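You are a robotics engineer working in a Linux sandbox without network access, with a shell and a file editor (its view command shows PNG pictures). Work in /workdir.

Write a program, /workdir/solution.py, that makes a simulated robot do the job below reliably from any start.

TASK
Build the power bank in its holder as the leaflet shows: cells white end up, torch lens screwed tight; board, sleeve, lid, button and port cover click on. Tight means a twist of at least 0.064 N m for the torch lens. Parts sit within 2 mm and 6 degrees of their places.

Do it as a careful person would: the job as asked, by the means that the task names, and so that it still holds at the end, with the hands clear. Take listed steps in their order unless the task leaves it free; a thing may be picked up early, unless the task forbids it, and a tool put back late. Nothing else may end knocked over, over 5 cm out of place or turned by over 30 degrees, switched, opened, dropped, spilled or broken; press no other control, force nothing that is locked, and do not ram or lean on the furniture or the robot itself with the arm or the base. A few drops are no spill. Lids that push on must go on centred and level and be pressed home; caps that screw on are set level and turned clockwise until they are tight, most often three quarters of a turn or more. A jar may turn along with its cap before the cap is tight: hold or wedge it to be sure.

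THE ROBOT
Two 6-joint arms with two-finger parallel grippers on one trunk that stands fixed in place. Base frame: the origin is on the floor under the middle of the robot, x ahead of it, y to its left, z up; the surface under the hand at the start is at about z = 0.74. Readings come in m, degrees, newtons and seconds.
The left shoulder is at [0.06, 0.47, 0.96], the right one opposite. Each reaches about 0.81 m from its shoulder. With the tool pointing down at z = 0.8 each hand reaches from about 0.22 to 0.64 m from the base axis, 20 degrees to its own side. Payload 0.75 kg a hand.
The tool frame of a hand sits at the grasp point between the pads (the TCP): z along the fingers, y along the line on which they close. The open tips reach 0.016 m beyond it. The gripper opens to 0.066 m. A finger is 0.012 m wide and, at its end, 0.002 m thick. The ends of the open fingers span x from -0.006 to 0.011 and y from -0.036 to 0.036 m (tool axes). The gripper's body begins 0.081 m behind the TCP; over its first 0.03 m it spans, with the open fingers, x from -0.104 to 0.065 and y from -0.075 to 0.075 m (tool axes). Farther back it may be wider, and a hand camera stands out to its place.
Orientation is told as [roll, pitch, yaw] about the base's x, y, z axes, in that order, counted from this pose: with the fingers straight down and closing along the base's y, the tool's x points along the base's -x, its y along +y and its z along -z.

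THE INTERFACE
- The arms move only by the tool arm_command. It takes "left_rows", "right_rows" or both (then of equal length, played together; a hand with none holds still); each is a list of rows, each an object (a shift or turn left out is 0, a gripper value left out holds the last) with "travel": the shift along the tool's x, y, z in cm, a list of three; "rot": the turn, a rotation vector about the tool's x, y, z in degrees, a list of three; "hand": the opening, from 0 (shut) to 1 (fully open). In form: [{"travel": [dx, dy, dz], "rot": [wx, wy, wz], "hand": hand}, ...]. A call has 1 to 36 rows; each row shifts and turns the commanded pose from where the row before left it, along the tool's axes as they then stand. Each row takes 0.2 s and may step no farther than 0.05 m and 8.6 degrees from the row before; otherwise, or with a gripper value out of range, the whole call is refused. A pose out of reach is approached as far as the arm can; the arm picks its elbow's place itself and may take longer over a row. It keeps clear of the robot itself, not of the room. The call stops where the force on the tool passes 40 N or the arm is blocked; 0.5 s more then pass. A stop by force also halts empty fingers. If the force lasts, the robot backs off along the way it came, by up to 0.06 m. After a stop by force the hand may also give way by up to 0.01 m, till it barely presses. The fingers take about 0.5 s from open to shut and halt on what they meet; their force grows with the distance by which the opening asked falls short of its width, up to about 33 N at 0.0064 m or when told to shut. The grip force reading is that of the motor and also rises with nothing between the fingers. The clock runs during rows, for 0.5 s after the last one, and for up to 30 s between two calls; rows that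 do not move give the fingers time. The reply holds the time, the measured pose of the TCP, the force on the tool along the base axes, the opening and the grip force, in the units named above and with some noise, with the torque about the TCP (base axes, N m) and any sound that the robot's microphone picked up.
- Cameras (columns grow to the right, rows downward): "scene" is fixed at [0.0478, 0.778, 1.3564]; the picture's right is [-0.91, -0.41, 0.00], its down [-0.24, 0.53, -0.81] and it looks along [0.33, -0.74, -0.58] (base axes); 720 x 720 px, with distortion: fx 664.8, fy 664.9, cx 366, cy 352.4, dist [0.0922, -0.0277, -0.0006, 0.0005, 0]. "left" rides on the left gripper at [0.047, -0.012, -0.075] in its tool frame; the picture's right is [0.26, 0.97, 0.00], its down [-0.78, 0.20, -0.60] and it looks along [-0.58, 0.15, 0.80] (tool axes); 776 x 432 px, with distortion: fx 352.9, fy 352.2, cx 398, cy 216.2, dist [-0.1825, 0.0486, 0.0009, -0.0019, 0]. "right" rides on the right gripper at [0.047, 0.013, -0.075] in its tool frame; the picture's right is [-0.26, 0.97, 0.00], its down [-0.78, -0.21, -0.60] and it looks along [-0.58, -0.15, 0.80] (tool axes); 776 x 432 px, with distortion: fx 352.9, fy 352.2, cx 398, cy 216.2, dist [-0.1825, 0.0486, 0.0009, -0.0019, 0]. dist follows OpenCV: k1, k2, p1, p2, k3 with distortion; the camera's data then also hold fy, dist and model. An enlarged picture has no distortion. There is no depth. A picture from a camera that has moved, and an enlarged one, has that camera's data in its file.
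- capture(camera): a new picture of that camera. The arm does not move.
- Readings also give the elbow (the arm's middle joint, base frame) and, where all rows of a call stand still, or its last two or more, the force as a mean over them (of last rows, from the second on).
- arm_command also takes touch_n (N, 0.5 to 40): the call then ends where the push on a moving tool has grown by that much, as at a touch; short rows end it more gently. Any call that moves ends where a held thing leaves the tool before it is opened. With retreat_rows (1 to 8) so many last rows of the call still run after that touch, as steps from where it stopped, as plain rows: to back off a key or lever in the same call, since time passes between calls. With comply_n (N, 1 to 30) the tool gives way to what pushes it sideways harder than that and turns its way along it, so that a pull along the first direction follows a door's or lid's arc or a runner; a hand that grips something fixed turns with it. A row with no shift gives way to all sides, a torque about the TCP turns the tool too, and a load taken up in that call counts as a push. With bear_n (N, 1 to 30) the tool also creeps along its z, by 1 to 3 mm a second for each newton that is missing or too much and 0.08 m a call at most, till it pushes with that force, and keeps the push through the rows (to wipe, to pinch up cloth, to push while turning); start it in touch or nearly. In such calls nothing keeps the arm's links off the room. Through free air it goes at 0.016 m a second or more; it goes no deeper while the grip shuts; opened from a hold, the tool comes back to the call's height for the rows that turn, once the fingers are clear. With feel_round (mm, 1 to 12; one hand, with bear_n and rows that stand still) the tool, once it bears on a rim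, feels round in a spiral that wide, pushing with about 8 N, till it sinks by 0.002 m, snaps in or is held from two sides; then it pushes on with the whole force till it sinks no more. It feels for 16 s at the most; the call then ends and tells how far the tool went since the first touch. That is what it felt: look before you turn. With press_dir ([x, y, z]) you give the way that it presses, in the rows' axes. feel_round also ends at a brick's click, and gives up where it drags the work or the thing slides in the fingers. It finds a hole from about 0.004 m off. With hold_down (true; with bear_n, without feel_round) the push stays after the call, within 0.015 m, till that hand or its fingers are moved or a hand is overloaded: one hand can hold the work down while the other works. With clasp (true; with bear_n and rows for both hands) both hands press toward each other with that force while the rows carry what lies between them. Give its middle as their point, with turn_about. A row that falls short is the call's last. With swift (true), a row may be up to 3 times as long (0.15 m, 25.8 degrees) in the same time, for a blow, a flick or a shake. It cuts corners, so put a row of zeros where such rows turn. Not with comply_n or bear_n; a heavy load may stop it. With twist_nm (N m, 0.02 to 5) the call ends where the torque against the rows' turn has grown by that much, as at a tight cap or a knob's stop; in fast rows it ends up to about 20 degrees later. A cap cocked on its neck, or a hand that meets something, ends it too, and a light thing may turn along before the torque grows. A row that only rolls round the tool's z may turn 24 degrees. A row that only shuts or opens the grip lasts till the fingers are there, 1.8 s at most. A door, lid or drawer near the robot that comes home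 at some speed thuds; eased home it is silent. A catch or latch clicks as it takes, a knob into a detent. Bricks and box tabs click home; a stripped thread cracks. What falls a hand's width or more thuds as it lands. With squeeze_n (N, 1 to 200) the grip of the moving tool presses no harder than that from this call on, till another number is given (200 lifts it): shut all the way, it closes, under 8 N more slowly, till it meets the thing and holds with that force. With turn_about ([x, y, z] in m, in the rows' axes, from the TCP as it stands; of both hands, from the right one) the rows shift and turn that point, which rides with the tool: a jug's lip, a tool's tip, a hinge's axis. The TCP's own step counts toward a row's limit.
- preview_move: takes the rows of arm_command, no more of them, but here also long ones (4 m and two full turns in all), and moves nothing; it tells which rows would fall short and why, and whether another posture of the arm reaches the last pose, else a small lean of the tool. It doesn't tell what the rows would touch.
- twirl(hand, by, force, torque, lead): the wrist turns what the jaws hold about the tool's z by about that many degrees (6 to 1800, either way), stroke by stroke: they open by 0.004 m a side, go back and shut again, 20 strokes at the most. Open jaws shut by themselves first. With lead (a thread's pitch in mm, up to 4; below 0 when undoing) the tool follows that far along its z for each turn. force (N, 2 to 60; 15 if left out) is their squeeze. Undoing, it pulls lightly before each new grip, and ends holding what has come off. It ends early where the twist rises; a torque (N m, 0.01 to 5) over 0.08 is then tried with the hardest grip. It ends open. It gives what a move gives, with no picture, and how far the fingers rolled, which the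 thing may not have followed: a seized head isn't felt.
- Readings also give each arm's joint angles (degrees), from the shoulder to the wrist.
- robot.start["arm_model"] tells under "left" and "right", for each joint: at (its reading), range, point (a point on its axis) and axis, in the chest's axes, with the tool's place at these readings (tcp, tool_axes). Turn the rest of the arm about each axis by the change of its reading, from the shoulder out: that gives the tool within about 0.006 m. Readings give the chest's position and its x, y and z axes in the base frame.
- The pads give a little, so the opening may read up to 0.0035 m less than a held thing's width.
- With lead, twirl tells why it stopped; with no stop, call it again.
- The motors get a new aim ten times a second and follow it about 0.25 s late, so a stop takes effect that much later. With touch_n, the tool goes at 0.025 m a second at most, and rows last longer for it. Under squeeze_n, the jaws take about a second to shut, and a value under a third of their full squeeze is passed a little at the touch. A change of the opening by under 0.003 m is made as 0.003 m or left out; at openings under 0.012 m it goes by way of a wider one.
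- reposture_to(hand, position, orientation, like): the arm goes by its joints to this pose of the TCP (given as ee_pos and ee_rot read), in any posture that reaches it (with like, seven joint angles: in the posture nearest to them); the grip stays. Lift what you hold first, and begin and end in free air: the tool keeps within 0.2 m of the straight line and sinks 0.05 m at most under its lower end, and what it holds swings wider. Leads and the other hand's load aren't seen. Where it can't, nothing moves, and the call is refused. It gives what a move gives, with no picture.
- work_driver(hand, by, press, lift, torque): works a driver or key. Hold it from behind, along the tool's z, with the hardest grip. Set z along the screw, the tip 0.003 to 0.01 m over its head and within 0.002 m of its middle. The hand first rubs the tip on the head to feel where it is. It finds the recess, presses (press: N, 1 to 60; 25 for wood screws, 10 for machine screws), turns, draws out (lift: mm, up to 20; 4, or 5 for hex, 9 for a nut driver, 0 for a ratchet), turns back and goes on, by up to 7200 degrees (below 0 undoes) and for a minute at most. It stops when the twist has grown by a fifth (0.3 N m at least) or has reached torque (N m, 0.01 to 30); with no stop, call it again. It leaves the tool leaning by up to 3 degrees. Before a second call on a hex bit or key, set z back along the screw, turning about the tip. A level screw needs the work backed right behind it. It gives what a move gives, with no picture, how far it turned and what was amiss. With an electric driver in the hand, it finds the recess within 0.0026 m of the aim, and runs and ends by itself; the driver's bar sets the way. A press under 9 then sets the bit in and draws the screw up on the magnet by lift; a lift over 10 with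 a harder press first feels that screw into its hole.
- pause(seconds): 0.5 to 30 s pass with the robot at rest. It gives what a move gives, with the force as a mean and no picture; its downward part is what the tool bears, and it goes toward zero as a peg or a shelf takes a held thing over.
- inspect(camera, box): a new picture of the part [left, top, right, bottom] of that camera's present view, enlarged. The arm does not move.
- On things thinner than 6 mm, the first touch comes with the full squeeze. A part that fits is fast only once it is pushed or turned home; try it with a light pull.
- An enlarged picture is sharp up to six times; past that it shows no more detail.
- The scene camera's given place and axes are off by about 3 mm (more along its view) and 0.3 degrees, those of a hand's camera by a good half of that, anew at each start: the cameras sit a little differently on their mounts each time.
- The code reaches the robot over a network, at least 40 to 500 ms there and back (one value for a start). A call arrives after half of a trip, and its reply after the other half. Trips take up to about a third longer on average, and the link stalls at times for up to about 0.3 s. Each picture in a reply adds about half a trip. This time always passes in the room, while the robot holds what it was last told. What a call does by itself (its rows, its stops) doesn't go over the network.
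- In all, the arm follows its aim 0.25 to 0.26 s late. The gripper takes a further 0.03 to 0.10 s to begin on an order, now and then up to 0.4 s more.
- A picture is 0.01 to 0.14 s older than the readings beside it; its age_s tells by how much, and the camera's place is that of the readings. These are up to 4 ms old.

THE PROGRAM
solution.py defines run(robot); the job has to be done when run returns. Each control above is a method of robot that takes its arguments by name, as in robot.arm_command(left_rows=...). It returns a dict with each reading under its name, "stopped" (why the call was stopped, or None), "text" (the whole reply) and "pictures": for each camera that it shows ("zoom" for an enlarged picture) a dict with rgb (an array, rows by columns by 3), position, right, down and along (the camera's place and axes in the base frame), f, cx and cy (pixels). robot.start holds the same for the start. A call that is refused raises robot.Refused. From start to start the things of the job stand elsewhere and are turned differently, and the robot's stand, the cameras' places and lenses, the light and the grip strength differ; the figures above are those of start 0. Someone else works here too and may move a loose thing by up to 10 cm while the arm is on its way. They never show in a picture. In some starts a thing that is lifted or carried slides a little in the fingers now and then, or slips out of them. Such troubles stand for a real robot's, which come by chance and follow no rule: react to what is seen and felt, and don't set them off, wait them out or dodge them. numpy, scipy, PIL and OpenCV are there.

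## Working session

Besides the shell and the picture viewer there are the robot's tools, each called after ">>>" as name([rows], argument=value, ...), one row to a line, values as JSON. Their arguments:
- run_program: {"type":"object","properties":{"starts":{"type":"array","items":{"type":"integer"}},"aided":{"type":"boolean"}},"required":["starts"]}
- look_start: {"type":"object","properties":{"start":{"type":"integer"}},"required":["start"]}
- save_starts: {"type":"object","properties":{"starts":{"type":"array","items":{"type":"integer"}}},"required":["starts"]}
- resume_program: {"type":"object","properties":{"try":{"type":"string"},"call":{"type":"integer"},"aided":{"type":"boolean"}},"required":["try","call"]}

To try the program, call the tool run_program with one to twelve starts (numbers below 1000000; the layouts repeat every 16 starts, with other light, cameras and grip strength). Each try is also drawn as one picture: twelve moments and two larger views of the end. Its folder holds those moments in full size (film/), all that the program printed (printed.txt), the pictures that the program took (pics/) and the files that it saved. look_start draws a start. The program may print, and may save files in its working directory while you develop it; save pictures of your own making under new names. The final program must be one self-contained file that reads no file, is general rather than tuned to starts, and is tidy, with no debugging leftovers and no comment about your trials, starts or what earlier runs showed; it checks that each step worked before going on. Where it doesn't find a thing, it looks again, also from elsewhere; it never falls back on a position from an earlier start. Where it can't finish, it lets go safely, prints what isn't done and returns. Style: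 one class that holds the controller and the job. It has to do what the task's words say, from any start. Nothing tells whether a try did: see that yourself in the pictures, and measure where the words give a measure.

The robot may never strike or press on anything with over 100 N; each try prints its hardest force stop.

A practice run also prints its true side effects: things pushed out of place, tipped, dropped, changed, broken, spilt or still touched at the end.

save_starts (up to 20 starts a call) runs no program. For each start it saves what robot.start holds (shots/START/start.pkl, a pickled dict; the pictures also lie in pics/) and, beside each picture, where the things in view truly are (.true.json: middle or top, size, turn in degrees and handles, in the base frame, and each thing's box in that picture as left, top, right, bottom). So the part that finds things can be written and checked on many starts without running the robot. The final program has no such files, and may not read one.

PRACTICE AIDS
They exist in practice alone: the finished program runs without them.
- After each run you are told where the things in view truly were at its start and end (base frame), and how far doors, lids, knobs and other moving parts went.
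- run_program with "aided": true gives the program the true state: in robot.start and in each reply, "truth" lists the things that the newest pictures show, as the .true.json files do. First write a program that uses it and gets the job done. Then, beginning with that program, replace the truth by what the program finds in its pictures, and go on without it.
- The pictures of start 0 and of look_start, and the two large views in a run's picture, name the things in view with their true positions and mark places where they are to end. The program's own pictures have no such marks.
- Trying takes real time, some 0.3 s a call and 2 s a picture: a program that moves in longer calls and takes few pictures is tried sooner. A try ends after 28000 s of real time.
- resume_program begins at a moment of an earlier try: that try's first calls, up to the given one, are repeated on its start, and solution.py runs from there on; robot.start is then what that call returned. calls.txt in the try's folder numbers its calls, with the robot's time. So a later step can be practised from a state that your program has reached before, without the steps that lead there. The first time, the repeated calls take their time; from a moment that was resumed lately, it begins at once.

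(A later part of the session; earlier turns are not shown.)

```bash
cd /workdir; cat src/c_vision.py src/d_parts.py
```

```text
# ---------------------------------------------------------------- fitting shapes to pictures

EDGE_NOISE, EDGE_BLOAT = 0.7, 0.25
WIDE_SEARCH = 0.008


def make_view(picture, screens):
    """A picture with the solids (camera axes) that block its sight."""
    rgb = np.ascontiguousarray(picture["rgb"], np.uint8)
    return Record(rgb=rgb, f=np.array([picture["f"], picture.get("fy", picture["f"])]),
                  centre=np.array([picture["cx"], picture["cy"]]), dist=np.array(picture.get("dist", np.zeros(5)), float),
                  size=np.array(rgb.shape[1::-1]), pose=None, screens=screens, tones=None)


def to_pixels(view, local):
    """Pixels of points in the camera's axes; those outside the lens's field land far outside the picture."""
    xy = local[..., :2] / np.maximum(local[..., 2:], 1e-4)
    x, y = xy[..., 0], xy[..., 1]
    k1, k2, p1, p2, k3 = view.dist
    r = np.minimum(x * x + y * y, 3.0)
    gain = 1 + r * (k1 + r * (k2 + r * k3))
    bent = np.stack([x * gain + 2 * p1 * x * y + p2 * (r + 2 * x * x), y * gain + p1 * (r + 2 * y * y) + 2 * p2 * x * y], -1)
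    return np.clip(bent * view.f + view.centre, -9999, 9999)


def to_rays(view, pixels):
    """The directions of pixels in the camera's axes."""
    rays = np.concatenate([(pixels - view.centre) / view.f, np.ones(pixels.shape[:-1] + (1,))], -1)
    for _ in range(12):
        rays[..., :2] += (pixels - to_pixels(view, rays)) / view.f
    return unit(rays)


def project(view, points):
    return to_pixels(view, apply(inverse(view.pose), points))


def in_picture(view, pixels, border=2):
    return ((pixels >= border) & (pixels <= view.size - 1 - border)).all(-1)


def sample(image, pixels):
    flat = pixels.reshape(-1, 2).astype(np.float32)
    columns = 512
    grid = np.zeros((-(-len(flat) // columns) * columns or columns, 2), np.float32)
    grid[:len(flat)] = flat
    out = cv2.remap(image, grid.reshape(-1, columns, 2), None, cv2.INTER_LINEAR, borderMode=cv2.BORDER_REPLICATE)
    return out.reshape(len(grid), -1)[:len(flat)].reshape(pixels.shape[:-1] + image.shape[2:])


def placed_solids(body, grow=0.0):
    R, p = body.pose[:3, :3], body.pose[:3, 3]
    return [(s.normals @ R.T, s.offsets + grow + s.normals @ R.T @ p) for s in body.shape if s.kind == "solid"]


def clearance(points, solids):
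    """About how far the nearest point stays from the solids; below 0 where one is inside."""
    return min([(points @ normals.T - offsets).max(1).min() for normals, offsets in solids], default=1.0)


def blocked(points, eye, solids):
    """Whether the line from each point to the eye passes through one of the convex solids."""
    hidden = np.zeros(len(points), bool)
    for normals, offsets in solids:
        start, end = points @ normals.T - offsets, normals @ eye - offsets
        near = ~((start > 0) & (end > 0)).any(1) & ~hidden
        if near.any():
            start = start[near]
            with np.errstate(divide="ignore", invalid="ignore"):
                t = start / (start - end)
            hidden[near] = np.where(start > 0, t, 0).max(1) < np.where(end > 0, t, 1).min(1)
    return hidden


def out_of_sight(view, points, solids):
    return blocked(points, view.pose[:3, 3], solids) | blocked(apply(inverse(view.pose), points), np.zeros(3), view.screens)


def outline(view, body, others=()):
    """The points of a body's edges that the other solids leave in view, with their pixels, outward directions and tints."""
    eye = apply(inverse(body.pose), view.pose[:3, 3])
    found = []
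    for number, piece in enumerate(body.shape):
        if piece.kind == "edge":
            sight = unit(eye - piece.point)
            facing, other = (sight * piece.face).sum(1) > 0.04, (sight * piece.other).sum(1) > 0
            for crease, tint in enumerate(piece.tints):
                rows = np.flatnonzero(facing & (other == bool(crease)))
                if tint is not None and len(rows):
                    found.append((piece.point[rows], piece.out[rows], np.cross(piece.face[rows], piece.out[rows]), tint, number, rows))
        elif piece.kind == "flank":
            toward = raised((eye - piece.axis)[:, :2], 0)
            cosine = np.minimum(piece.radius / np.linalg.norm(toward, axis=1, keepdims=True), 1)
            for sign in (1, -1):
                out = unit(toward) * cosine + sign * np.cross(UP, unit(toward)) * np.sqrt(1 - cosine ** 2)
                rows = np.flatnonzero((cosine[:, 0] < 0.8) & ((out * np.sign(piece.axis))[:, :2] > -0.05).all(1))
                if len(rows):
                    found.append(((piece.axis + piece.radius * out)[rows], out[rows], np.tile(UP, (len(rows), 1)), piece.tints[0], number, rows))
    if not found:
        return None
    local, out, along = (np.vstack([f[k] for f in found]) for k in range(3))
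    tint = np.vstack([np.tile(f[3], (len(f[0]), 1)) for f in found]).astype(np.float32)
    piece = np.concatenate([np.full(len(f[0]), f[4]) for f in found])
    row = np.concatenate([f[5] for f in found])
    points = apply(body.pose, local)
    pixels = project(view, points)
    keep = ~blocked(points, view.pose[:3, 3], placed_solids(body, -0.2 * MM))
    whole = keep.sum()
    keep &= in_picture(view, pixels, 4)
    keep[keep] = ~out_of_sight(view, points[keep], others)
    if not keep.any():
        return None
    local, out, along, pixels = local[keep], out[keep], along[keep], pixels[keep]
    tangent = unit(project(view, apply(body.pose, local + 1e-5 * along)) - pixels)
    normal = np.c_[-tangent[:, 1], tangent[:, 0]]
    normal *= np.sign((normal * (project(view, apply(body.pose, local + 1e-5 * out)) - pixels)).sum(1))[:, None]
    return Record(local=local, pixels=pixels, normal=normal, tint=tint[keep], piece=piece[keep], row=row[keep], out=out, whole=whole)


def find_edges(view, edges, reach):
    """How far along its normal each edge truly lies, in pixels, and how sure that is (0 to 1)."""
    steps = np.arange(-np.ceil(reach) - 2, np.ceil(reach) + 2.1, 0.5)
    tangent = np.c_[-edges.normal[:, 1], edges.normal[:, 0]]
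    line = edges.pixels[:, None] + steps[:, None] * edges.normal[:, None]
    profile = sum(sample(view.rgb, line + k * tangent[:, None]).astype(np.float32) for k in (-1, 0, 1)) / 3
    level = (np.log(profile + 12) * edges.tint[:, None]).sum(-1)
    drop = level[:, :-4] - level[:, 4:]
    peak = (drop[:, 1:-1] >= drop[:, :-2]) & (drop[:, 1:-1] > drop[:, 2:])
    merit = np.where(peak, np.sqrt(np.clip(drop[:, 1:-1], 0, 0.6)), 0) * np.exp(-0.5 * (steps[3:-3] / (0.7 * reach)) ** 2)
    rows = np.arange(len(profile))
    best = merit.argmax(1) + 1
    change = profile[:, :-4] - profile[:, 4:]
    slope = (change * change[rows, best][:, None]).sum(-1)
    around = np.clip(best[:, None] + np.arange(-1, 2), 1, slope.shape[1] - 2)
    top = around[rows, slope[rows[:, None], around].argmax(1)]
    a, b, c = (slope[rows, top + k] for k in (-1, 0, 1))
    offset = steps[top + 2] + 0.5 * np.clip(0.5 * (c - a) / np.maximum(2 * b - a - c, 1e-6), -1, 1)
    return offset, np.clip((drop[rows, best] - 0.03) / 0.07, 0, 1) * (merit.max(1) > 0)


def edge_motion(view, points, normal):
    """How each edge moves along its normal, in pixels, as its point shifts along the outer axes."""
    pixels = project(view, points)
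    return np.stack([((project(view, points + 1e-6 * e) - pixels) * normal).sum(1) * 1e6 for e in np.eye(3)], 1)


def fit(view, body, others, expected, spread, reaches=(5, 3, 2)):
    """Moves a body from where it stands till its edges lie on those in the picture.

    Gives its pose and covariance, how many edge points are in sight and the share of them that was found.
    """
    body = Record(shape=body.shape, pose=body.pose)
    firmness = np.linalg.inv(spread)
    for reach in reaches:
        edges = outline(view, body, others)
        if edges is None:
            return Record(pose=expected, twist=np.zeros(6), surprise=0.0, spread=spread, count=0, whole=1, share=0.0)
        offset, sure = find_edges(view, edges, reach)
        goal = (edges.pixels * edges.normal).sum(1) + offset
        groups = (edges.piece[:, None] == np.unique(edges.piece)).astype(float)
        bloat = np.zeros(groups.shape[1])
        for scale in (0.6 * reach, 0.4 * reach, 0.3 * reach):
            points = apply(body.pose, edges.local)
            miss = goal - (project(view, points) * edges.normal).sum(1)
            motion = edge_motion(view, points, edges.normal)
            J = np.c_[motion, np.cross(points - body.pose[:3, 3], motion)]
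            for _ in range(2):
                left = miss - groups @ bloat
                weight = sure / (1 + (left / scale) ** 2) ** 2 / EDGE_NOISE ** 2
                hold = weight @ groups + 1 / EDGE_BLOAT ** 2
                bloat = (weight * miss) @ groups / hold
            shared = (J * weight[:, None]).T @ groups
            H = (J * weight[:, None]).T @ J - (shared / hold) @ shared.T + firmness
            pull = J.T @ (weight * miss) - shared @ bloat + firmness @ difference(expected, body.pose)
            body.pose = nudged(body.pose, np.linalg.solve(H, pull))
    twist = difference(body.pose, expected)
    return Record(pose=body.pose, twist=twist, surprise=twist @ firmness @ twist, spread=np.linalg.inv(H), count=len(left),
                  whole=edges.whole, share=((sure > 0.3) & (np.abs(left) < 1.0)).mean())


def shift_scores(view, edges, radius):
    """How well the edges lie on the picture's for each shift of up to radius pixels."""
    pixels = np.round(edges.pixels).astype(int)
    low, high = np.maximum(pixels.min(0) - radius - 5, 0), pixels.max(0) + radius + 6
    logs = np.log(view.rgb[low[1]:high[1], low[0]:high[0]] + np.float32(12))
    score = np.zeros((2 * radius + 1, 2 * radius + 1), np.float32)
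    for tint in np.unique(edges.tint, axis=0):
        level = cv2.GaussianBlur(cv2.transform(logs, tint[None]), (0, 0), 0.8)
        dx, dy = cv2.Sobel(level, cv2.CV_32F, 1, 0) / 8, cv2.Sobel(level, cv2.CV_32F, 0, 1) / 8
        soft = np.sqrt(dx ** 2 + dy ** 2 + 0.04 ** 2)
        slope = cv2.copyMakeBorder(cv2.GaussianBlur(cv2.merge([dx / soft, dy / soft]), (0, 0), 1.5), *[radius] * 4, cv2.BORDER_CONSTANT, value=0)
        rows = (edges.tint == tint).all(1)
        for (u, v), normal in zip(pixels[rows] - low, edges.normal[rows].astype(np.float32)):
            score -= slope[v:v + 2 * radius + 1, u:u + 2 * radius + 1] @ normal
    return score / (len(pixels) + 5)


def rough_fits(view, body, others, spread):
    """The few poses, within the given spread, at which the body's edges lie about on those in the picture."""
    turn = np.sqrt(spread[5, 5])
    steps = int(2.2 * turn / (4 * DEG))
    peaks = []
    for angle in np.arange(-steps, steps + 1) * 4 * DEG:
        guess = Record(shape=body.shape, pose=nudged(body.pose, spread[5] / spread[5, 5] * angle))
        edges = outline(view, guess, others)
        if edges is None:
            continue
        rest = spread - np.outer(spread[5], spread[5]) / (spread[5, 5] + (2 * DEG) ** 2)
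        middle = apply(guess.pose, edges.local.mean(0))
        J = edge_motion(view, np.array([middle, middle]), np.eye(2)) @ lever(guess.pose[:3, 3], middle)[:3]
        scatter = J @ rest @ J.T + np.eye(2)
        radius = int(min(3.5 * np.sqrt(np.linalg.eigvalsh(scatter)[1]), 90))
        if radius < 6 and not steps:
            break
        shifts = np.stack(np.meshgrid(*[np.arange(-radius, radius + 1.0)] * 2), -1)
        surprise = (shifts @ np.linalg.inv(scatter) * shifts).sum(-1) + (angle / turn) ** 2
        score = shift_scores(view, edges, radius) * np.exp(-0.02 * surprise)
        for _ in range(3 if np.trace(spread[:3, :3]) > WIDE_SEARCH ** 2 else 1):
            shift = shifts.reshape(-1, 2)[score.argmax()]
            peaks.append((score.max(), nudged(guess.pose, rest @ J.T @ np.linalg.solve(scatter, shift))))
            score[np.linalg.norm(shifts - shift, axis=-1) < 8] = -1
    poses = []
    for score, T in sorted(peaks, key=lambda peak: -peak[0]):
        if score > 0.65 * max(peak[0] for peak in peaks) and all(np.linalg.norm((T - P)[:3, 3]) > WIDE_SEARCH for P in poses):
            poses.append(T)
    return poses[:3] or [body.pose]


# ---------------------------------------------------------------- the gripper

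TIP = 0.016
TIP_MIDDLE = np.array([0.0025, 0.0, TIP])
TIP_HALF_WIDTH = 0.0055
FULL_OPENING = 0.066


def finger_solids(opening, grow=1.5 * MM):
    """Each finger as two convex solids in the tool's axes."""
    solids = []
    for sign in (1, -1):
        for planes in (
                [((0, 0, 1), (0, 0, TIP)), ((0, 0, -1), (0, 0, -0.081)),
                 ((0, -1, -0.07), (0, -1.2 * MM, TIP)), ((0, 1, 0.45), (0, 0.8 * MM, TIP)), ((0, 1, 0), (0, 0.026, 0)),
                 ((1, 0, 0.30), (0.008, 0, TIP)), ((-1, 0, 0.30), (-0.003, 0, TIP))],
                [((0, 0, 1), (0, 0, -0.038)), ((0, 0, -1), (0, 0, -0.081)), ((0, -1, 0), (0, 0.003, 0)),
                 ((0, 1, 0), (0, 0.026, 0)), ((1, 0, 0), (0.032, 0, 0)), ((1, 0, 0.9), (0.024, 0, -0.038)),
                 ((-1, 0, 0), (-0.030, 0, 0))]):
            normals = unit([n for n, _ in planes]) * (1, sign, 1)
            points = (np.array([p for _, p in planes]) + (0, opening / 2, 0)) * (1, sign, 1)
            solids.append((normals, (normals * points).sum(1) + grow))
    return solids


def finger_screens(opening, mount):
    return [(n @ mount[:3, :3], d - n @ mount[:3, 3]) for n, d in finger_solids(opening)]



def finger_points(opening):
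    points = []
    for back in (0, 0.004, 0.009, 0.015, 0.023, 0.032, 0.043, 0.055, 0.07, 0.085):
        half, thick = min(TIP_HALF_WIDTH + 0.29 * back + 0.008 * (back > 0.06), 0.031), min(0.002 + 0.42 * back, 0.026)
        points += [(TIP_MIDDLE[0] + x * half, side * (opening / 2 + y), TIP - back)
                   for x in (-1, 0, 1) for y in (0, thick) for side in (1, -1)]
    return np.array(points)


def grid_points(xs, ys, zs):
    return np.stack(np.meshgrid(xs, ys, zs), -1).reshape(-1, 3) * MM


BODY_POINTS = np.vstack([
    grid_points((-25, 0, 25), np.linspace(-76, 76, 11), (-81, -112)),
    grid_points((36, 52, 68), (-30, -15, 0, 15, 30), (-70, -88, -106)),
    grid_points((-50, -68, -86, -104), (-24, -8, 8, 24), (-102,)),
    grid_points((-115,), (-24, -8, 8, 24), (-125, -150, -175)),
    grid_points((-45, 45), (-40, 0, 40), (-130, -165, -200, -240))])


# ---------------------------------------------------------------- the parts

def grip_site(width, tip, low, top, slides=(0,), at=(0, 0), turn=0.0, cost=0.0, room=9, precise=True, leeway=2):
    """Where a part can be held, in mm and degrees.

    tip is the fingertips' height, low the lowest that a leaning tip may come, top that of the faces held, slides are shifts
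    along them, room is how much wider the fingers open, leeway is how far off they may be in height, and a site that isn't
    precise serves only to fetch the part.
    """
    return Record(width=width * MM, tip=tip * MM, low=low * MM, top=top * MM, slides=np.array(slides) * MM,
                  at=np.array(at) * MM, turn=turn * DEG, cost=cost, room=room * MM, precise=precise, leeway=leeway)


ROUND = 24
LONG = (0, -15, 15, -30, 30, -42, 42)
KINDS = {
    "holder": Record(size=(160, 91, 17.5), turns=2, sites=[]),
    "rack": Record(size=(184, 76, 17), turns=2, sites=[]),
    "blue": Record(size=(106, 43, 2), turns=2, sites=[grip_site(43, -0.8, -4, 1.3, LONG, leeway=0.8)]),
    "deep": Record(size=(107, 44, 24), turns=2, sites=[grip_site(44, 14, 10, 24, LONG)]),
    "cell": Record(size=(18, 18, 65), turns=ROUND, sites=[grip_site(18, 55, 46, 65)]),
    "shallow": Record(size=(107, 44, 11), turns=2, sites=[grip_site(44, 4, 1.5, 11, LONG)]),
    "red": Record(size=(100, 38, 10), turns=2, sites=[
        grip_site(11.5, 4.5, 3, 10, (0, -5, 5), leeway=1), grip_site(23.5, 4.5, 3, 10, turn=90, cost=0.5, leeway=1)]),
    "board": Record(size=(96, 38, 14), turns=1, sites=[
        grip_site(38, 2.5, 1.2, 5.7, LONG, leeway=1), grip_site(20, 8, 6.8, 14, at=(35, 0), turn=90, cost=5, room=7, precise=False, leeway=1),
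        *[grip_site(14, 7, 6.3, 10, at=(-38, 0), turn=turn, cost=7, precise=False, leeway=1) for turn in (30, 60, 90, 120, 150)]]),
    "sleeve": Record(size=(114, 51, 82), turns=2, sites=[
        grip_site(51.3, 70, 61, 82, LONG), grip_site(1.6, 70, 61, 82, (0, -10, 10), (56.2, 0), 90, 6, 14, False)]),
    "lid": Record(size=(114, 51, 22), turns=1, sites=[grip_site(51.3, 9, 6, 16, LONG)]),
    "lens": Record(size=(27, 27, 12), turns=ROUND, sites=[grip_site(27, 5, 3.5, 12, leeway=1.2)]),
    "button": Record(size=(13, 13, 9), turns=ROUND, sites=[grip_site(12.8, 5, 4.2, 9, leeway=0.8)]),
    "cover": Record(size=(28, 20, 8), turns=2, sites=[grip_site(20.2, 5.2, 4.5, 8.3, leeway=0.8), grip_site(28, 5.2, 4.5, 8.3, turn=90, cost=0.3, leeway=0.8)]),
}
LEANS = np.arange(-48, 49, 8) * DEG
FINGER_FACE = np.array([(x * (TIP_HALF_WIDTH + 0.29 * back), 0, -back) for x in np.linspace(-1, 1, 21) for back in np.arange(0, 0.02, 0.0005)])


@cache
def grips_of(kind):
    """The ways to hold a part: the tool's pose in the part's axes, the middle and width of what is held, and a cost."""
    grips = []
    for site in KINDS[kind].sites:
        for side in (0, np.pi) if KINDS[kind].turns == 1 or site.at.any() else (0,):
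            for lean in LEANS:
                R = rot_z(site.turn + side) @ DOWN @ rot_y(lean)
                face = FINGER_FACE @ R.T + max(site.tip, site.low + TIP_HALF_WIDTH * abs(np.sin(lean))) * UP
                touching = face[face[:, 2] < site.top].mean(0)
                for slide in site.slides:
                    middle = np.r_[site.at + slide * rot_z(site.turn)[:2, 0], touching[2]]
                    tip = middle - touching + face[:, 2].min() * UP + TIP_HALF_WIDTH * abs(np.sin(lean)) * UP
                    grips.append(Record(pose=pose(R, tip - R @ TIP_MIDDLE), width=site.width, opening=site.width + site.room,
                                        lean=lean, middle=middle, precise=site.precise, leeway=site.leeway,
                                        cost=site.cost + (abs(lean - 5 * DEG) / (24 * DEG)) ** 2 + (slide / 0.025) ** 2))
    return grips


@cache
def holds_of(kind):
    """The tool's poses for each grip, by the part's symmetries."""
    return np.array([[turn @ grip.pose for turn in symmetries(kind)] for grip in grips_of(kind)])


def symmetries(kind):
    return [flat_pose(0, 0, 0, 2 * np.pi * k / KINDS[kind].turns) for k in range(KINDS[kind].turns)]


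def hull_points(kind):
    length, width, height = KINDS[kind].size
    if KINDS[kind].turns == ROUND:
        ring = circles(width, count=8)[0]
    else:
        ring = oblong(length, width, -0.8, step=13)[0]
    return np.vstack([raised(ring, z) for z in np.linspace(0, height, 2 + int(height // 25))]) * MM


def fixtures_round(holder):
    """The leaflet that leans behind the holder and the wall behind that, as solids."""
    facing = flat_pose(*holder[:3, 3], wrap(yaw_of(holder) + np.pi / 2, np.pi))
    leaflet = Record(kind="solid", normals=np.array([rot_y(30 * DEG) @ (-1, 0, 0), (0, 1, 0), (0, -1, 0), UP]),
                     offsets=np.array([-0.114 * np.cos(30 * DEG), 0.218, 0.218, 0.27]))
    wall = Record(kind="solid", normals=np.array([[-1.0, 0, 0]]), offsets=np.array([-0.31]))
    return placed_solids(Record(shape=[leaflet, wall], pose=facing))


def recipe(slack, rims=(), touch=None, leave=0.0, force=0, button=None):
    """How a part is set in its place, by heights above that place in mm.

    slack is how well it has to be lined up (mm level, mm up, degrees of tilt and of turn), rims are where it has to find
    an opening, touch is where it is set down and centred, leave is where it is let go, and force snaps it home.
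    """
    return Record(slack=slack, rims=[rim * MM for rim in rims], touch=None if touch is None else touch * MM, leave=leave * MM,
                  top=max(*rims, touch or 0, leave) * MM, force=force, button=None if button is None else np.array(button) * MM)


RECIPES = {
    "table": recipe((3, 2, 1.5, 4), touch=0),
    "blue": recipe((0.4, 1.5, 0.8, 0.3), leave=13),
    "deep": recipe((0.35, 1, 0.6, 0.25), rims=[7]),
    "cell": recipe((0.5, 1.2, 1, 10), rims=[23.5], leave=12),
    "shallow": recipe((0.45, 1, 0.6, 0.3), rims=[7.5], leave=-2),
    "red": recipe((0.5, 1, 0.8, 0.5), touch=1),
    "board": recipe((0.4, 1, 0.8, 0.5), touch=3, force=28, button=(4, 0, 10)),
    "sleeve": recipe((0.4, 1.2, 0.6, 0.4), rims=[67, 22], touch=5, force=28),
    "lid": recipe((0.4, 1, 0.6, 0.3), touch=4, force=28, button=(5, 0, 16)),
    "lens": recipe((0.4, 1, 1, 10), touch=5),
    "cover": recipe((0.35, 1, 1, 1), touch=5, leave=2.5, force=28, button=(0, 0, 8.3)),
    "button": recipe((0.35, 1, 1, 10), touch=4, leave=2, force=28, button=(0, 0, 9)),
}

# The leaflet's steps: each part, what it is set on, and where on that (mm).
STEPS = ([("blue", "holder", (0, 0, 9)), ("deep", "holder", (0, 0, 10.2))]
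         + [("cell", "deep", (x, y, 0.5)) for x, y in sorted(hole_places(), key=lambda p: (-p[1], -p[0]))]
         + [("shallow", "deep", (0, 0, 57.2)), ("red", "shallow", (0, 0, 9)), ("board", "red", (0, 0, 5.7)),
            ("sleeve", "holder", (0, 0, 12)), ("lid", "sleeve", (0, 0, 76)),
            ("lens", "lid", (-38, 0, 16)), ("cover", "lid", (35, 0, 10.8)), ("button", "lid", (-12, 0, 12))])
```

```bash
cd /workdir; cat src/e_find.py dev/shapes2.py
```

```text
# ---------------------------------------------------------------- finding things by colour

TABLE = 0.74
PLAN_STEP = 0.002
PLAN = np.stack(np.meshgrid(np.arange(0.12, 0.86, PLAN_STEP), np.arange(-0.64, 0.64, PLAN_STEP), indexing="ij"), -1)

# Log brightness, red over green and green over blue, against the table's wood, with their tolerances.
COLOURS = {
    "wood": ((-0.1, 0.0, 0.0), (0.3, 0.055, 0.075)),
    "blue": ((-0.3, -0.53, -0.78), (0.35, 0.12, 0.14)),
    "red": ((-0.3, 0.73, -0.25), (0.4, 0.2, 0.16)),
    "orange": ((-0.4, 0.36, 0.35), (0.7, 0.14, 0.22)),
    "green": ((-0.5, -0.82, -0.08), (0.45, 0.2, 0.12)),
    "white": ((0.55, -0.24, -0.35), (0.2, 0.08, 0.08)),
    "pale": ((0.25, -0.23, -0.31), (0.25, 0.07, 0.08)),
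    "grey": ((0.0, -0.28, -0.45), (0.25, 0.07, 0.09)),
    "navy": ((-1.1, -0.42, -0.65), (0.5, 0.17, 0.17)),
    "black": ((-1.1, -0.25, -0.41), (0.4, 0.1, 0.11)),
}


def wood_colour(views):
    """The log colour of the table, which fills most of the upper part of these pictures."""
    level = np.log(np.vstack([view.rgb[:140:3, ::3].reshape(-1, 3) for view in views]) + 8.0)
    wood = np.log([158, 125, 84])
    for width in (0.2, 0.1, 0.06):
        hue = np.diff(level - wood, axis=1)
        near = (np.abs(hue) < width).all(1) & (np.abs((level - wood).mean(1)) < 0.6)
        if near.any():
            wood = np.median(level[near], axis=0)
    return wood


def colour_match(view, colour):
    """For each pixel that the fingers leave free, how well it has the colour (0 to 1)."""
    if view.tones is None:
        coarse = np.stack(np.meshgrid(np.arange(2, view.size[0], 4.0), np.arange(2, view.size[1], 4.0)), -1)
        hidden = blocked(to_rays(view, coarse).reshape(-1, 3), np.zeros(3), view.screens).reshape(coarse.shape[:2])
        level = np.log(cv2.GaussianBlur(view.rgb.astype(np.float32), (0, 0), 0.7) + 8) - view.wood
        tones = np.dstack([level.mean(-1), -np.diff(level, axis=-1)])
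        tones[cv2.resize(hidden.astype(np.uint8), tuple(map(int, view.size))) > 0] = 2
        view.tones = np.clip(np.round(tones * 64) + 128, 0, 255).astype(np.uint8)
    centre, tolerance = COLOURS[colour]
    table = ((((np.arange(256)[:, None] - 128) / 64 - centre) / tolerance) ** 2).astype(np.float32)
    distance = cv2.transform(cv2.LUT(view.tones, table[None]), np.ones((1, 3), np.float32))
    return 1 / (1 + (distance / 5) ** 2)


def from_above(view, colour, height):
    """The colour's match over the plan of the table, for what lies at a height above it."""
    coarse = PLAN[1::5, 1::5] + PLAN_STEP
    pixels = project(view, np.dstack([coarse, np.full(coarse.shape[:2], TABLE + height)])).astype(np.float32)
    pixels = cv2.resize(pixels, (5 * pixels.shape[1], 5 * pixels.shape[0]))[:PLAN.shape[0], :PLAN.shape[1]]
    return cv2.remap(colour_match(view, colour), pixels, None, cv2.INTER_LINEAR, borderMode=cv2.BORDER_CONSTANT, borderValue=0)


def stencil(length, width, yaw, sign):
    """Weights over the plan's grid that count for an oblong (a disc where both sizes are equal) and against its surroundings."""
    radius = int(np.hypot(length + 12, width + 12) * MM / PLAN_STEP / 2) + 1
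    steps = np.arange(-radius, radius + 1) * PLAN_STEP / MM
    xy = np.stack(np.meshgrid(steps, steps, indexing="ij"), -1) @ rot_z(yaw)[:2, :2]
    outside = np.linalg.norm(xy, axis=-1) - length / 2 if length == width else (np.abs(xy) - (length / 2, width / 2)).max(-1)

    def within(distance):
        return np.clip(0.5 - distance * MM / PLAN_STEP, 0, 1)

    body = within(outside) - sign.hollow * within(outside + 4)
    against = [within(outside - 6) - within(outside)]
    if sign.dots:
        against.append(within(np.linalg.norm(xy[:, :, None] - hole_places(), axis=-1).min(-1) - sign.dots / 2))
        body -= against[-1]
    return (body / body.sum() - sum(0.6 * part / part.sum() for part in against)).astype(np.float32)


def patches(view, sign, most):
    """The places and turns at which a picture best shows a sign."""
    layers = [from_above(view, colour, height * MM) for colour, height, _, _ in sign.patches]
    rows, columns = np.nonzero(layers[0] > 0.5)
    if len(rows) < 5:
        return []
    box = np.s_[max(rows.min() - 40, 0):rows.max() + 40, max(columns.min() - 40, 0):columns.max() + 40]
    yaws = [0.0] if all(length == width for _, _, length, width in sign.patches) else np.arange(0, np.pi, 10 * DEG)
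    scores = np.array([np.mean([cv2.filter2D(layer[box], -1, stencil(length, width, yaw, sign), borderType=cv2.BORDER_CONSTANT)
                                for layer, (_, _, length, width) in zip(layers, sign.patches)], axis=0) for yaw in yaws])
    best, found = scores.max(0), []
    while len(found) < most and best.max() > 0.25:
        at = np.unravel_index(best.argmax(), best.shape)
        found.append(Record(score=best[at], place=PLAN[box][at], yaw=yaws[scores[(slice(None),) + at].argmax()]))
        best[np.linalg.norm(PLAN[box] - found[-1].place, axis=-1) < 0.75 * sign.patches[0][3] * MM] = 0
    return found


def sign(*patches, foot=0.0, rise=1.5, tilt=1.0, hollow=False, dots=0, posture=None):
    """How a thing shows from above: (colour, height, length, width) of its patches, and how it may stand, in mm and degrees."""
    return Record(patches=patches, hollow=hollow, dots=dots, posture=pose(None, (0, 0, foot * MM)) if posture is None else posture,
                  spread=spread_of((30, 30, rise), (tilt, tilt, 8)))


SIGNS = {
    "deep": [sign(("orange", 24, 107, 44), ("orange", 0, 107, 44))],
    "blue": [sign(("blue", 12, 106, 43), foot=11, rise=5)],
    "red": [sign(("red", 12, 100, 38), foot=11, rise=5)],
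    "holder": [sign(("black", 14, 111, 48), rise=0.1, tilt=0.1)],
    "shallow": [sign(("white", 10, 107, 44), dots=10)],
    "rack": [sign(("pale", 17, 184, 76), rise=0.3, tilt=0.3)],
    "sleeve": [sign(("navy", 79, 114, 51), ("navy", 4, 114, 51), hollow=True)],
    "lid": [sign(("black", 13, 114, 51))],
    "board": [sign(("green", 9, 96, 38), foot=3, rise=4, tilt=3)],
    "cell": [sign(("white", 67, 14, 14), ("green", 45, 18, 18), ("green", 28, 18, 18), foot=2, rise=2.5, tilt=0.7)],
    "lens": [sign(("white", 12, 22, 22))],
    "button": [sign(("red", 7, 13, 13))],
    "cover": [sign(("grey", 8, 28, 20))],
}

DIM=dict(sx=144.,sy=74.,sd=5.7,sz=6.85,hz=6.2,tl=110.9,tw=47.8,tz=17.45,til=108.,tiw=45.,tfz=8.5,
 dl=107.,dw=44.,dh=24.,dd=18.9,cd=17.8,ch=64.6,cw=14.5,ct=17.7,cb=7.,bl=106.1,bw=43.1,bh=1.3,bp=11.9,bz=1.85,
 rl=99.9,rw=37.9,rh=1.6,rd=5.,rdz=1.75,rcl=23.3,rcw=11.4,rcz=9.8,rpx=34.,rpd=5.7,rpz=9.8,
 sl=106.8,sw=43.9,sh=11.3,shd=12.8,shz=9.3,srl=105.8,srw=43.4,
 vl=114.4,vw=51.4,vh=81.8,vil=111.,viw=48.,vc=3.,vfl=111.,vfw=48.,
 ll=114.3,lw=51.4,lh=16.,lbx=-38.,lbd=18.,lbz=22.,lyd=5.9,lyz=22.1,lhx=-12.,lhd=13.6,lpx=35.,lpl=24.7,lpw=16.7,lsz=3.1,
 ol=96.,ow=38.,oh=5.7,obx=-38.,obd=13.8,obz=10.,oyd=5.1,oyz=10.9,ocl=17.3,ocw=11.6,ocz=11.3,ocx=7.,oux=35.,oul=5.6,ouw=13.,ouz=14.,
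 al=184.4,aw=76.2,ah=17.,ad=19.,
 nd=27.1,nh=12.,ng=20.3,kl=28.05,kw=20.2,kh=8.3,kt=3.1,ud=12.8,uh=9.)
def shapes(D):
    D=Record(**D); S={}; H=hole_places()
    screws=corners(D.sx,D.sy)
    S['holder']=[top_edge(circles(D.sd,screws,12),D.sz,BLUE),foot_edge(circles(D.sd,screws,12),D.hz,BLUE),
        top_edge(oblong(D.tl,D.tw,2),D.tz,DARK),hole_edge(oblong(D.til,D.tiw,1),D.tz,None,DARK),
        *walls(D.tl,D.tw,5,D.tz,1.5),block(91,68,0,8),block(132,40,0,8)]
    S['deep']=[top_edge(oblong(D.dl,D.dw),D.dh,RED,BRIGHT),foot_edge(oblong(D.dl,D.dw),0,RED),marking(circles(D.dd,H),D.dh,DARK),
        flanks(0.1,2,22,RED,corners(D.dl,D.dw)),block(D.dl,D.dw,0,D.dh)]
    S['cell']=[flanks(D.cd,3,62,GREEN),foot_edge(circles(D.cd),0.5,GREEN),marking(circles(D.cw),D.ch,(1,0,0)),top_edge(circles(D.ct),D.ch-0.3,GREEN),drum(D.cd,0,D.ch)]
    S['blue']=[top_edge(oblong(D.bl,D.bw),D.bh,BLUE),foot_edge(oblong(D.bl,D.bw),0,BLUE),marking(circles(D.bp,H,gap=0.55),D.bz,(1,0,0)),block(D.bl,D.bw,0,D.bh)]
    posts=[(D.rpx,0),(-D.rpx,0)]
    S['red']=[top_edge(oblong(D.rl,D.rw),D.rh,RED),foot_edge(oblong(D.rl,D.rw),0,RED),marking(circles(D.rd,H,10),D.rdz,UNRED),
        top_edge(oblong(D.rcl,D.rcw),D.rcz,(-1,0,0)),foot_edge(oblong(D.rcl,D.rcw),D.rh,(-1,0,0)),top_edge(circles(D.rpd,posts,12),D.rpz,UNRED),
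        block(D.rl,D.rw,0,D.rh),block(D.rcl,D.rcw,0,D.rcz)]+[drum(D.rpd,0,D.rpz,p) for p in posts]
    S['shallow']=[marking(circles(D.shd,H),D.shz,DARK),foot_edge(oblong(D.sl,D.sw),0,BLUE),top_edge(oblong(D.srl,D.srw,2),D.sh,BLUE),
        block(D.sl,D.sw,0,D.shz),*walls(D.srl,D.srw,0,D.sh,2.2)]
    S['sleeve']=[top_edge(oblong(D.vl,D.vw,3),D.vh,BLUE,PALE),marking(oblong(D.vil,D.viw,2),D.vh,(0,0,-1)),foot_edge(oblong(D.vl,D.vw,3),0,BLUE),foot_edge(turned_in(oblong(D.vfl,D.vfw,2)),0,NAVY),
        flanks(2*D.vc,3,79,BLUE,corners(D.vl,D.vw,D.vc)),*walls(D.vl,D.vw,0,D.vh,1.6,D.vc)]
    S['lid']=[top_edge(oblong(D.ll,D.lw,3),D.lh,DARK,BRIGHT),foot_edge(oblong(D.ll,D.lw,3),D.lsz,DARK),
        top_edge(circles(D.lbd,[(D.lbx,0)],24),D.lbz,BRIGHT),marking(circles(D.lyd,[(D.lbx,0)],16),D.lyz,YELLOW),
        top_edge(circles(D.lhd,[(D.lhx,0)]),D.lh,DARK),top_edge(oblong(D.lpl,D.lpw,at=(D.lpx,0)),D.lh,DARK),
        block(D.ll,D.lw,D.lsz,D.lh,3),drum(D.lbd,0,D.lbz,(D.lbx,0))]
    S['board']=[top_edge(oblong(D.ol,D.ow,2),D.oh,GREEN),foot_edge(oblong(D.ol,D.ow,2),D.oh-1.6,GREEN),top_edge(circles(D.obd,[(D.obx,0)]),D.obz,RED),
        marking(circles(D.oyd,[(D.obx,0)],14),D.oyz,YELLOW),top_edge(oblong(D.ocl,D.ocw,at=(D.ocx,0)),D.ocz,RED),foot_edge(oblong(D.ocl,D.ocw,at=(D.ocx,0)),D.oh,RED),
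        block(D.ol,D.ow,D.oh-1.6,D.oh,2),block(D.ocl,D.ocw,5,D.ocz,at=(D.ocx,0)),drum(D.obd,5,D.obz,(D.obx,0)),block(6,6,5,10,at=(-12,0)),
        *[p for x in(D.oux-7,D.oux+7) for p in(block(D.oul,D.ouw,5,D.ouz,at=(x,0)),top_edge(oblong(D.oul,D.ouw,at=(x,0)),D.ouz,RED))]]
    S['rack']=[top_edge(oblong(D.al,D.aw,step=4),D.ah,BLUE,BRIGHT),foot_edge(oblong(D.al,D.aw,step=4),0,BLUE),
        marking(circles(D.ad,[(36*i,19*j) for i in range(-2,3) for j in(1,-1)],10),D.ah,DARK),block(D.al,D.aw,0,D.ah)]
    S['lens']=[marking(circles(D.ng,count=32),D.nh,BRIGHT),top_edge(circles(D.nd,count=40),D.nh,PALE,PALE),drum(D.nd,0,D.nh)]
    S['cover']=[top_edge(oblong(D.kl,D.kw,1,step=1),D.kh,PALE),foot_edge(oblong(D.kl,D.kw,1,step=1),D.kh-D.kt,PALE),block(D.kl,D.kw,D.kh-D.kt,D.kh,1)]
    S['button']=[top_edge(circles(D.ud,count=32),D.uh-0.5,RED),foot_edge(circles(D.ud,count=32),0,RED),flanks(D.ud,1,8,RED,step=1),drum(D.ud,0,D.uh)]
    return S
SHAPES=shapes(DIM)
```

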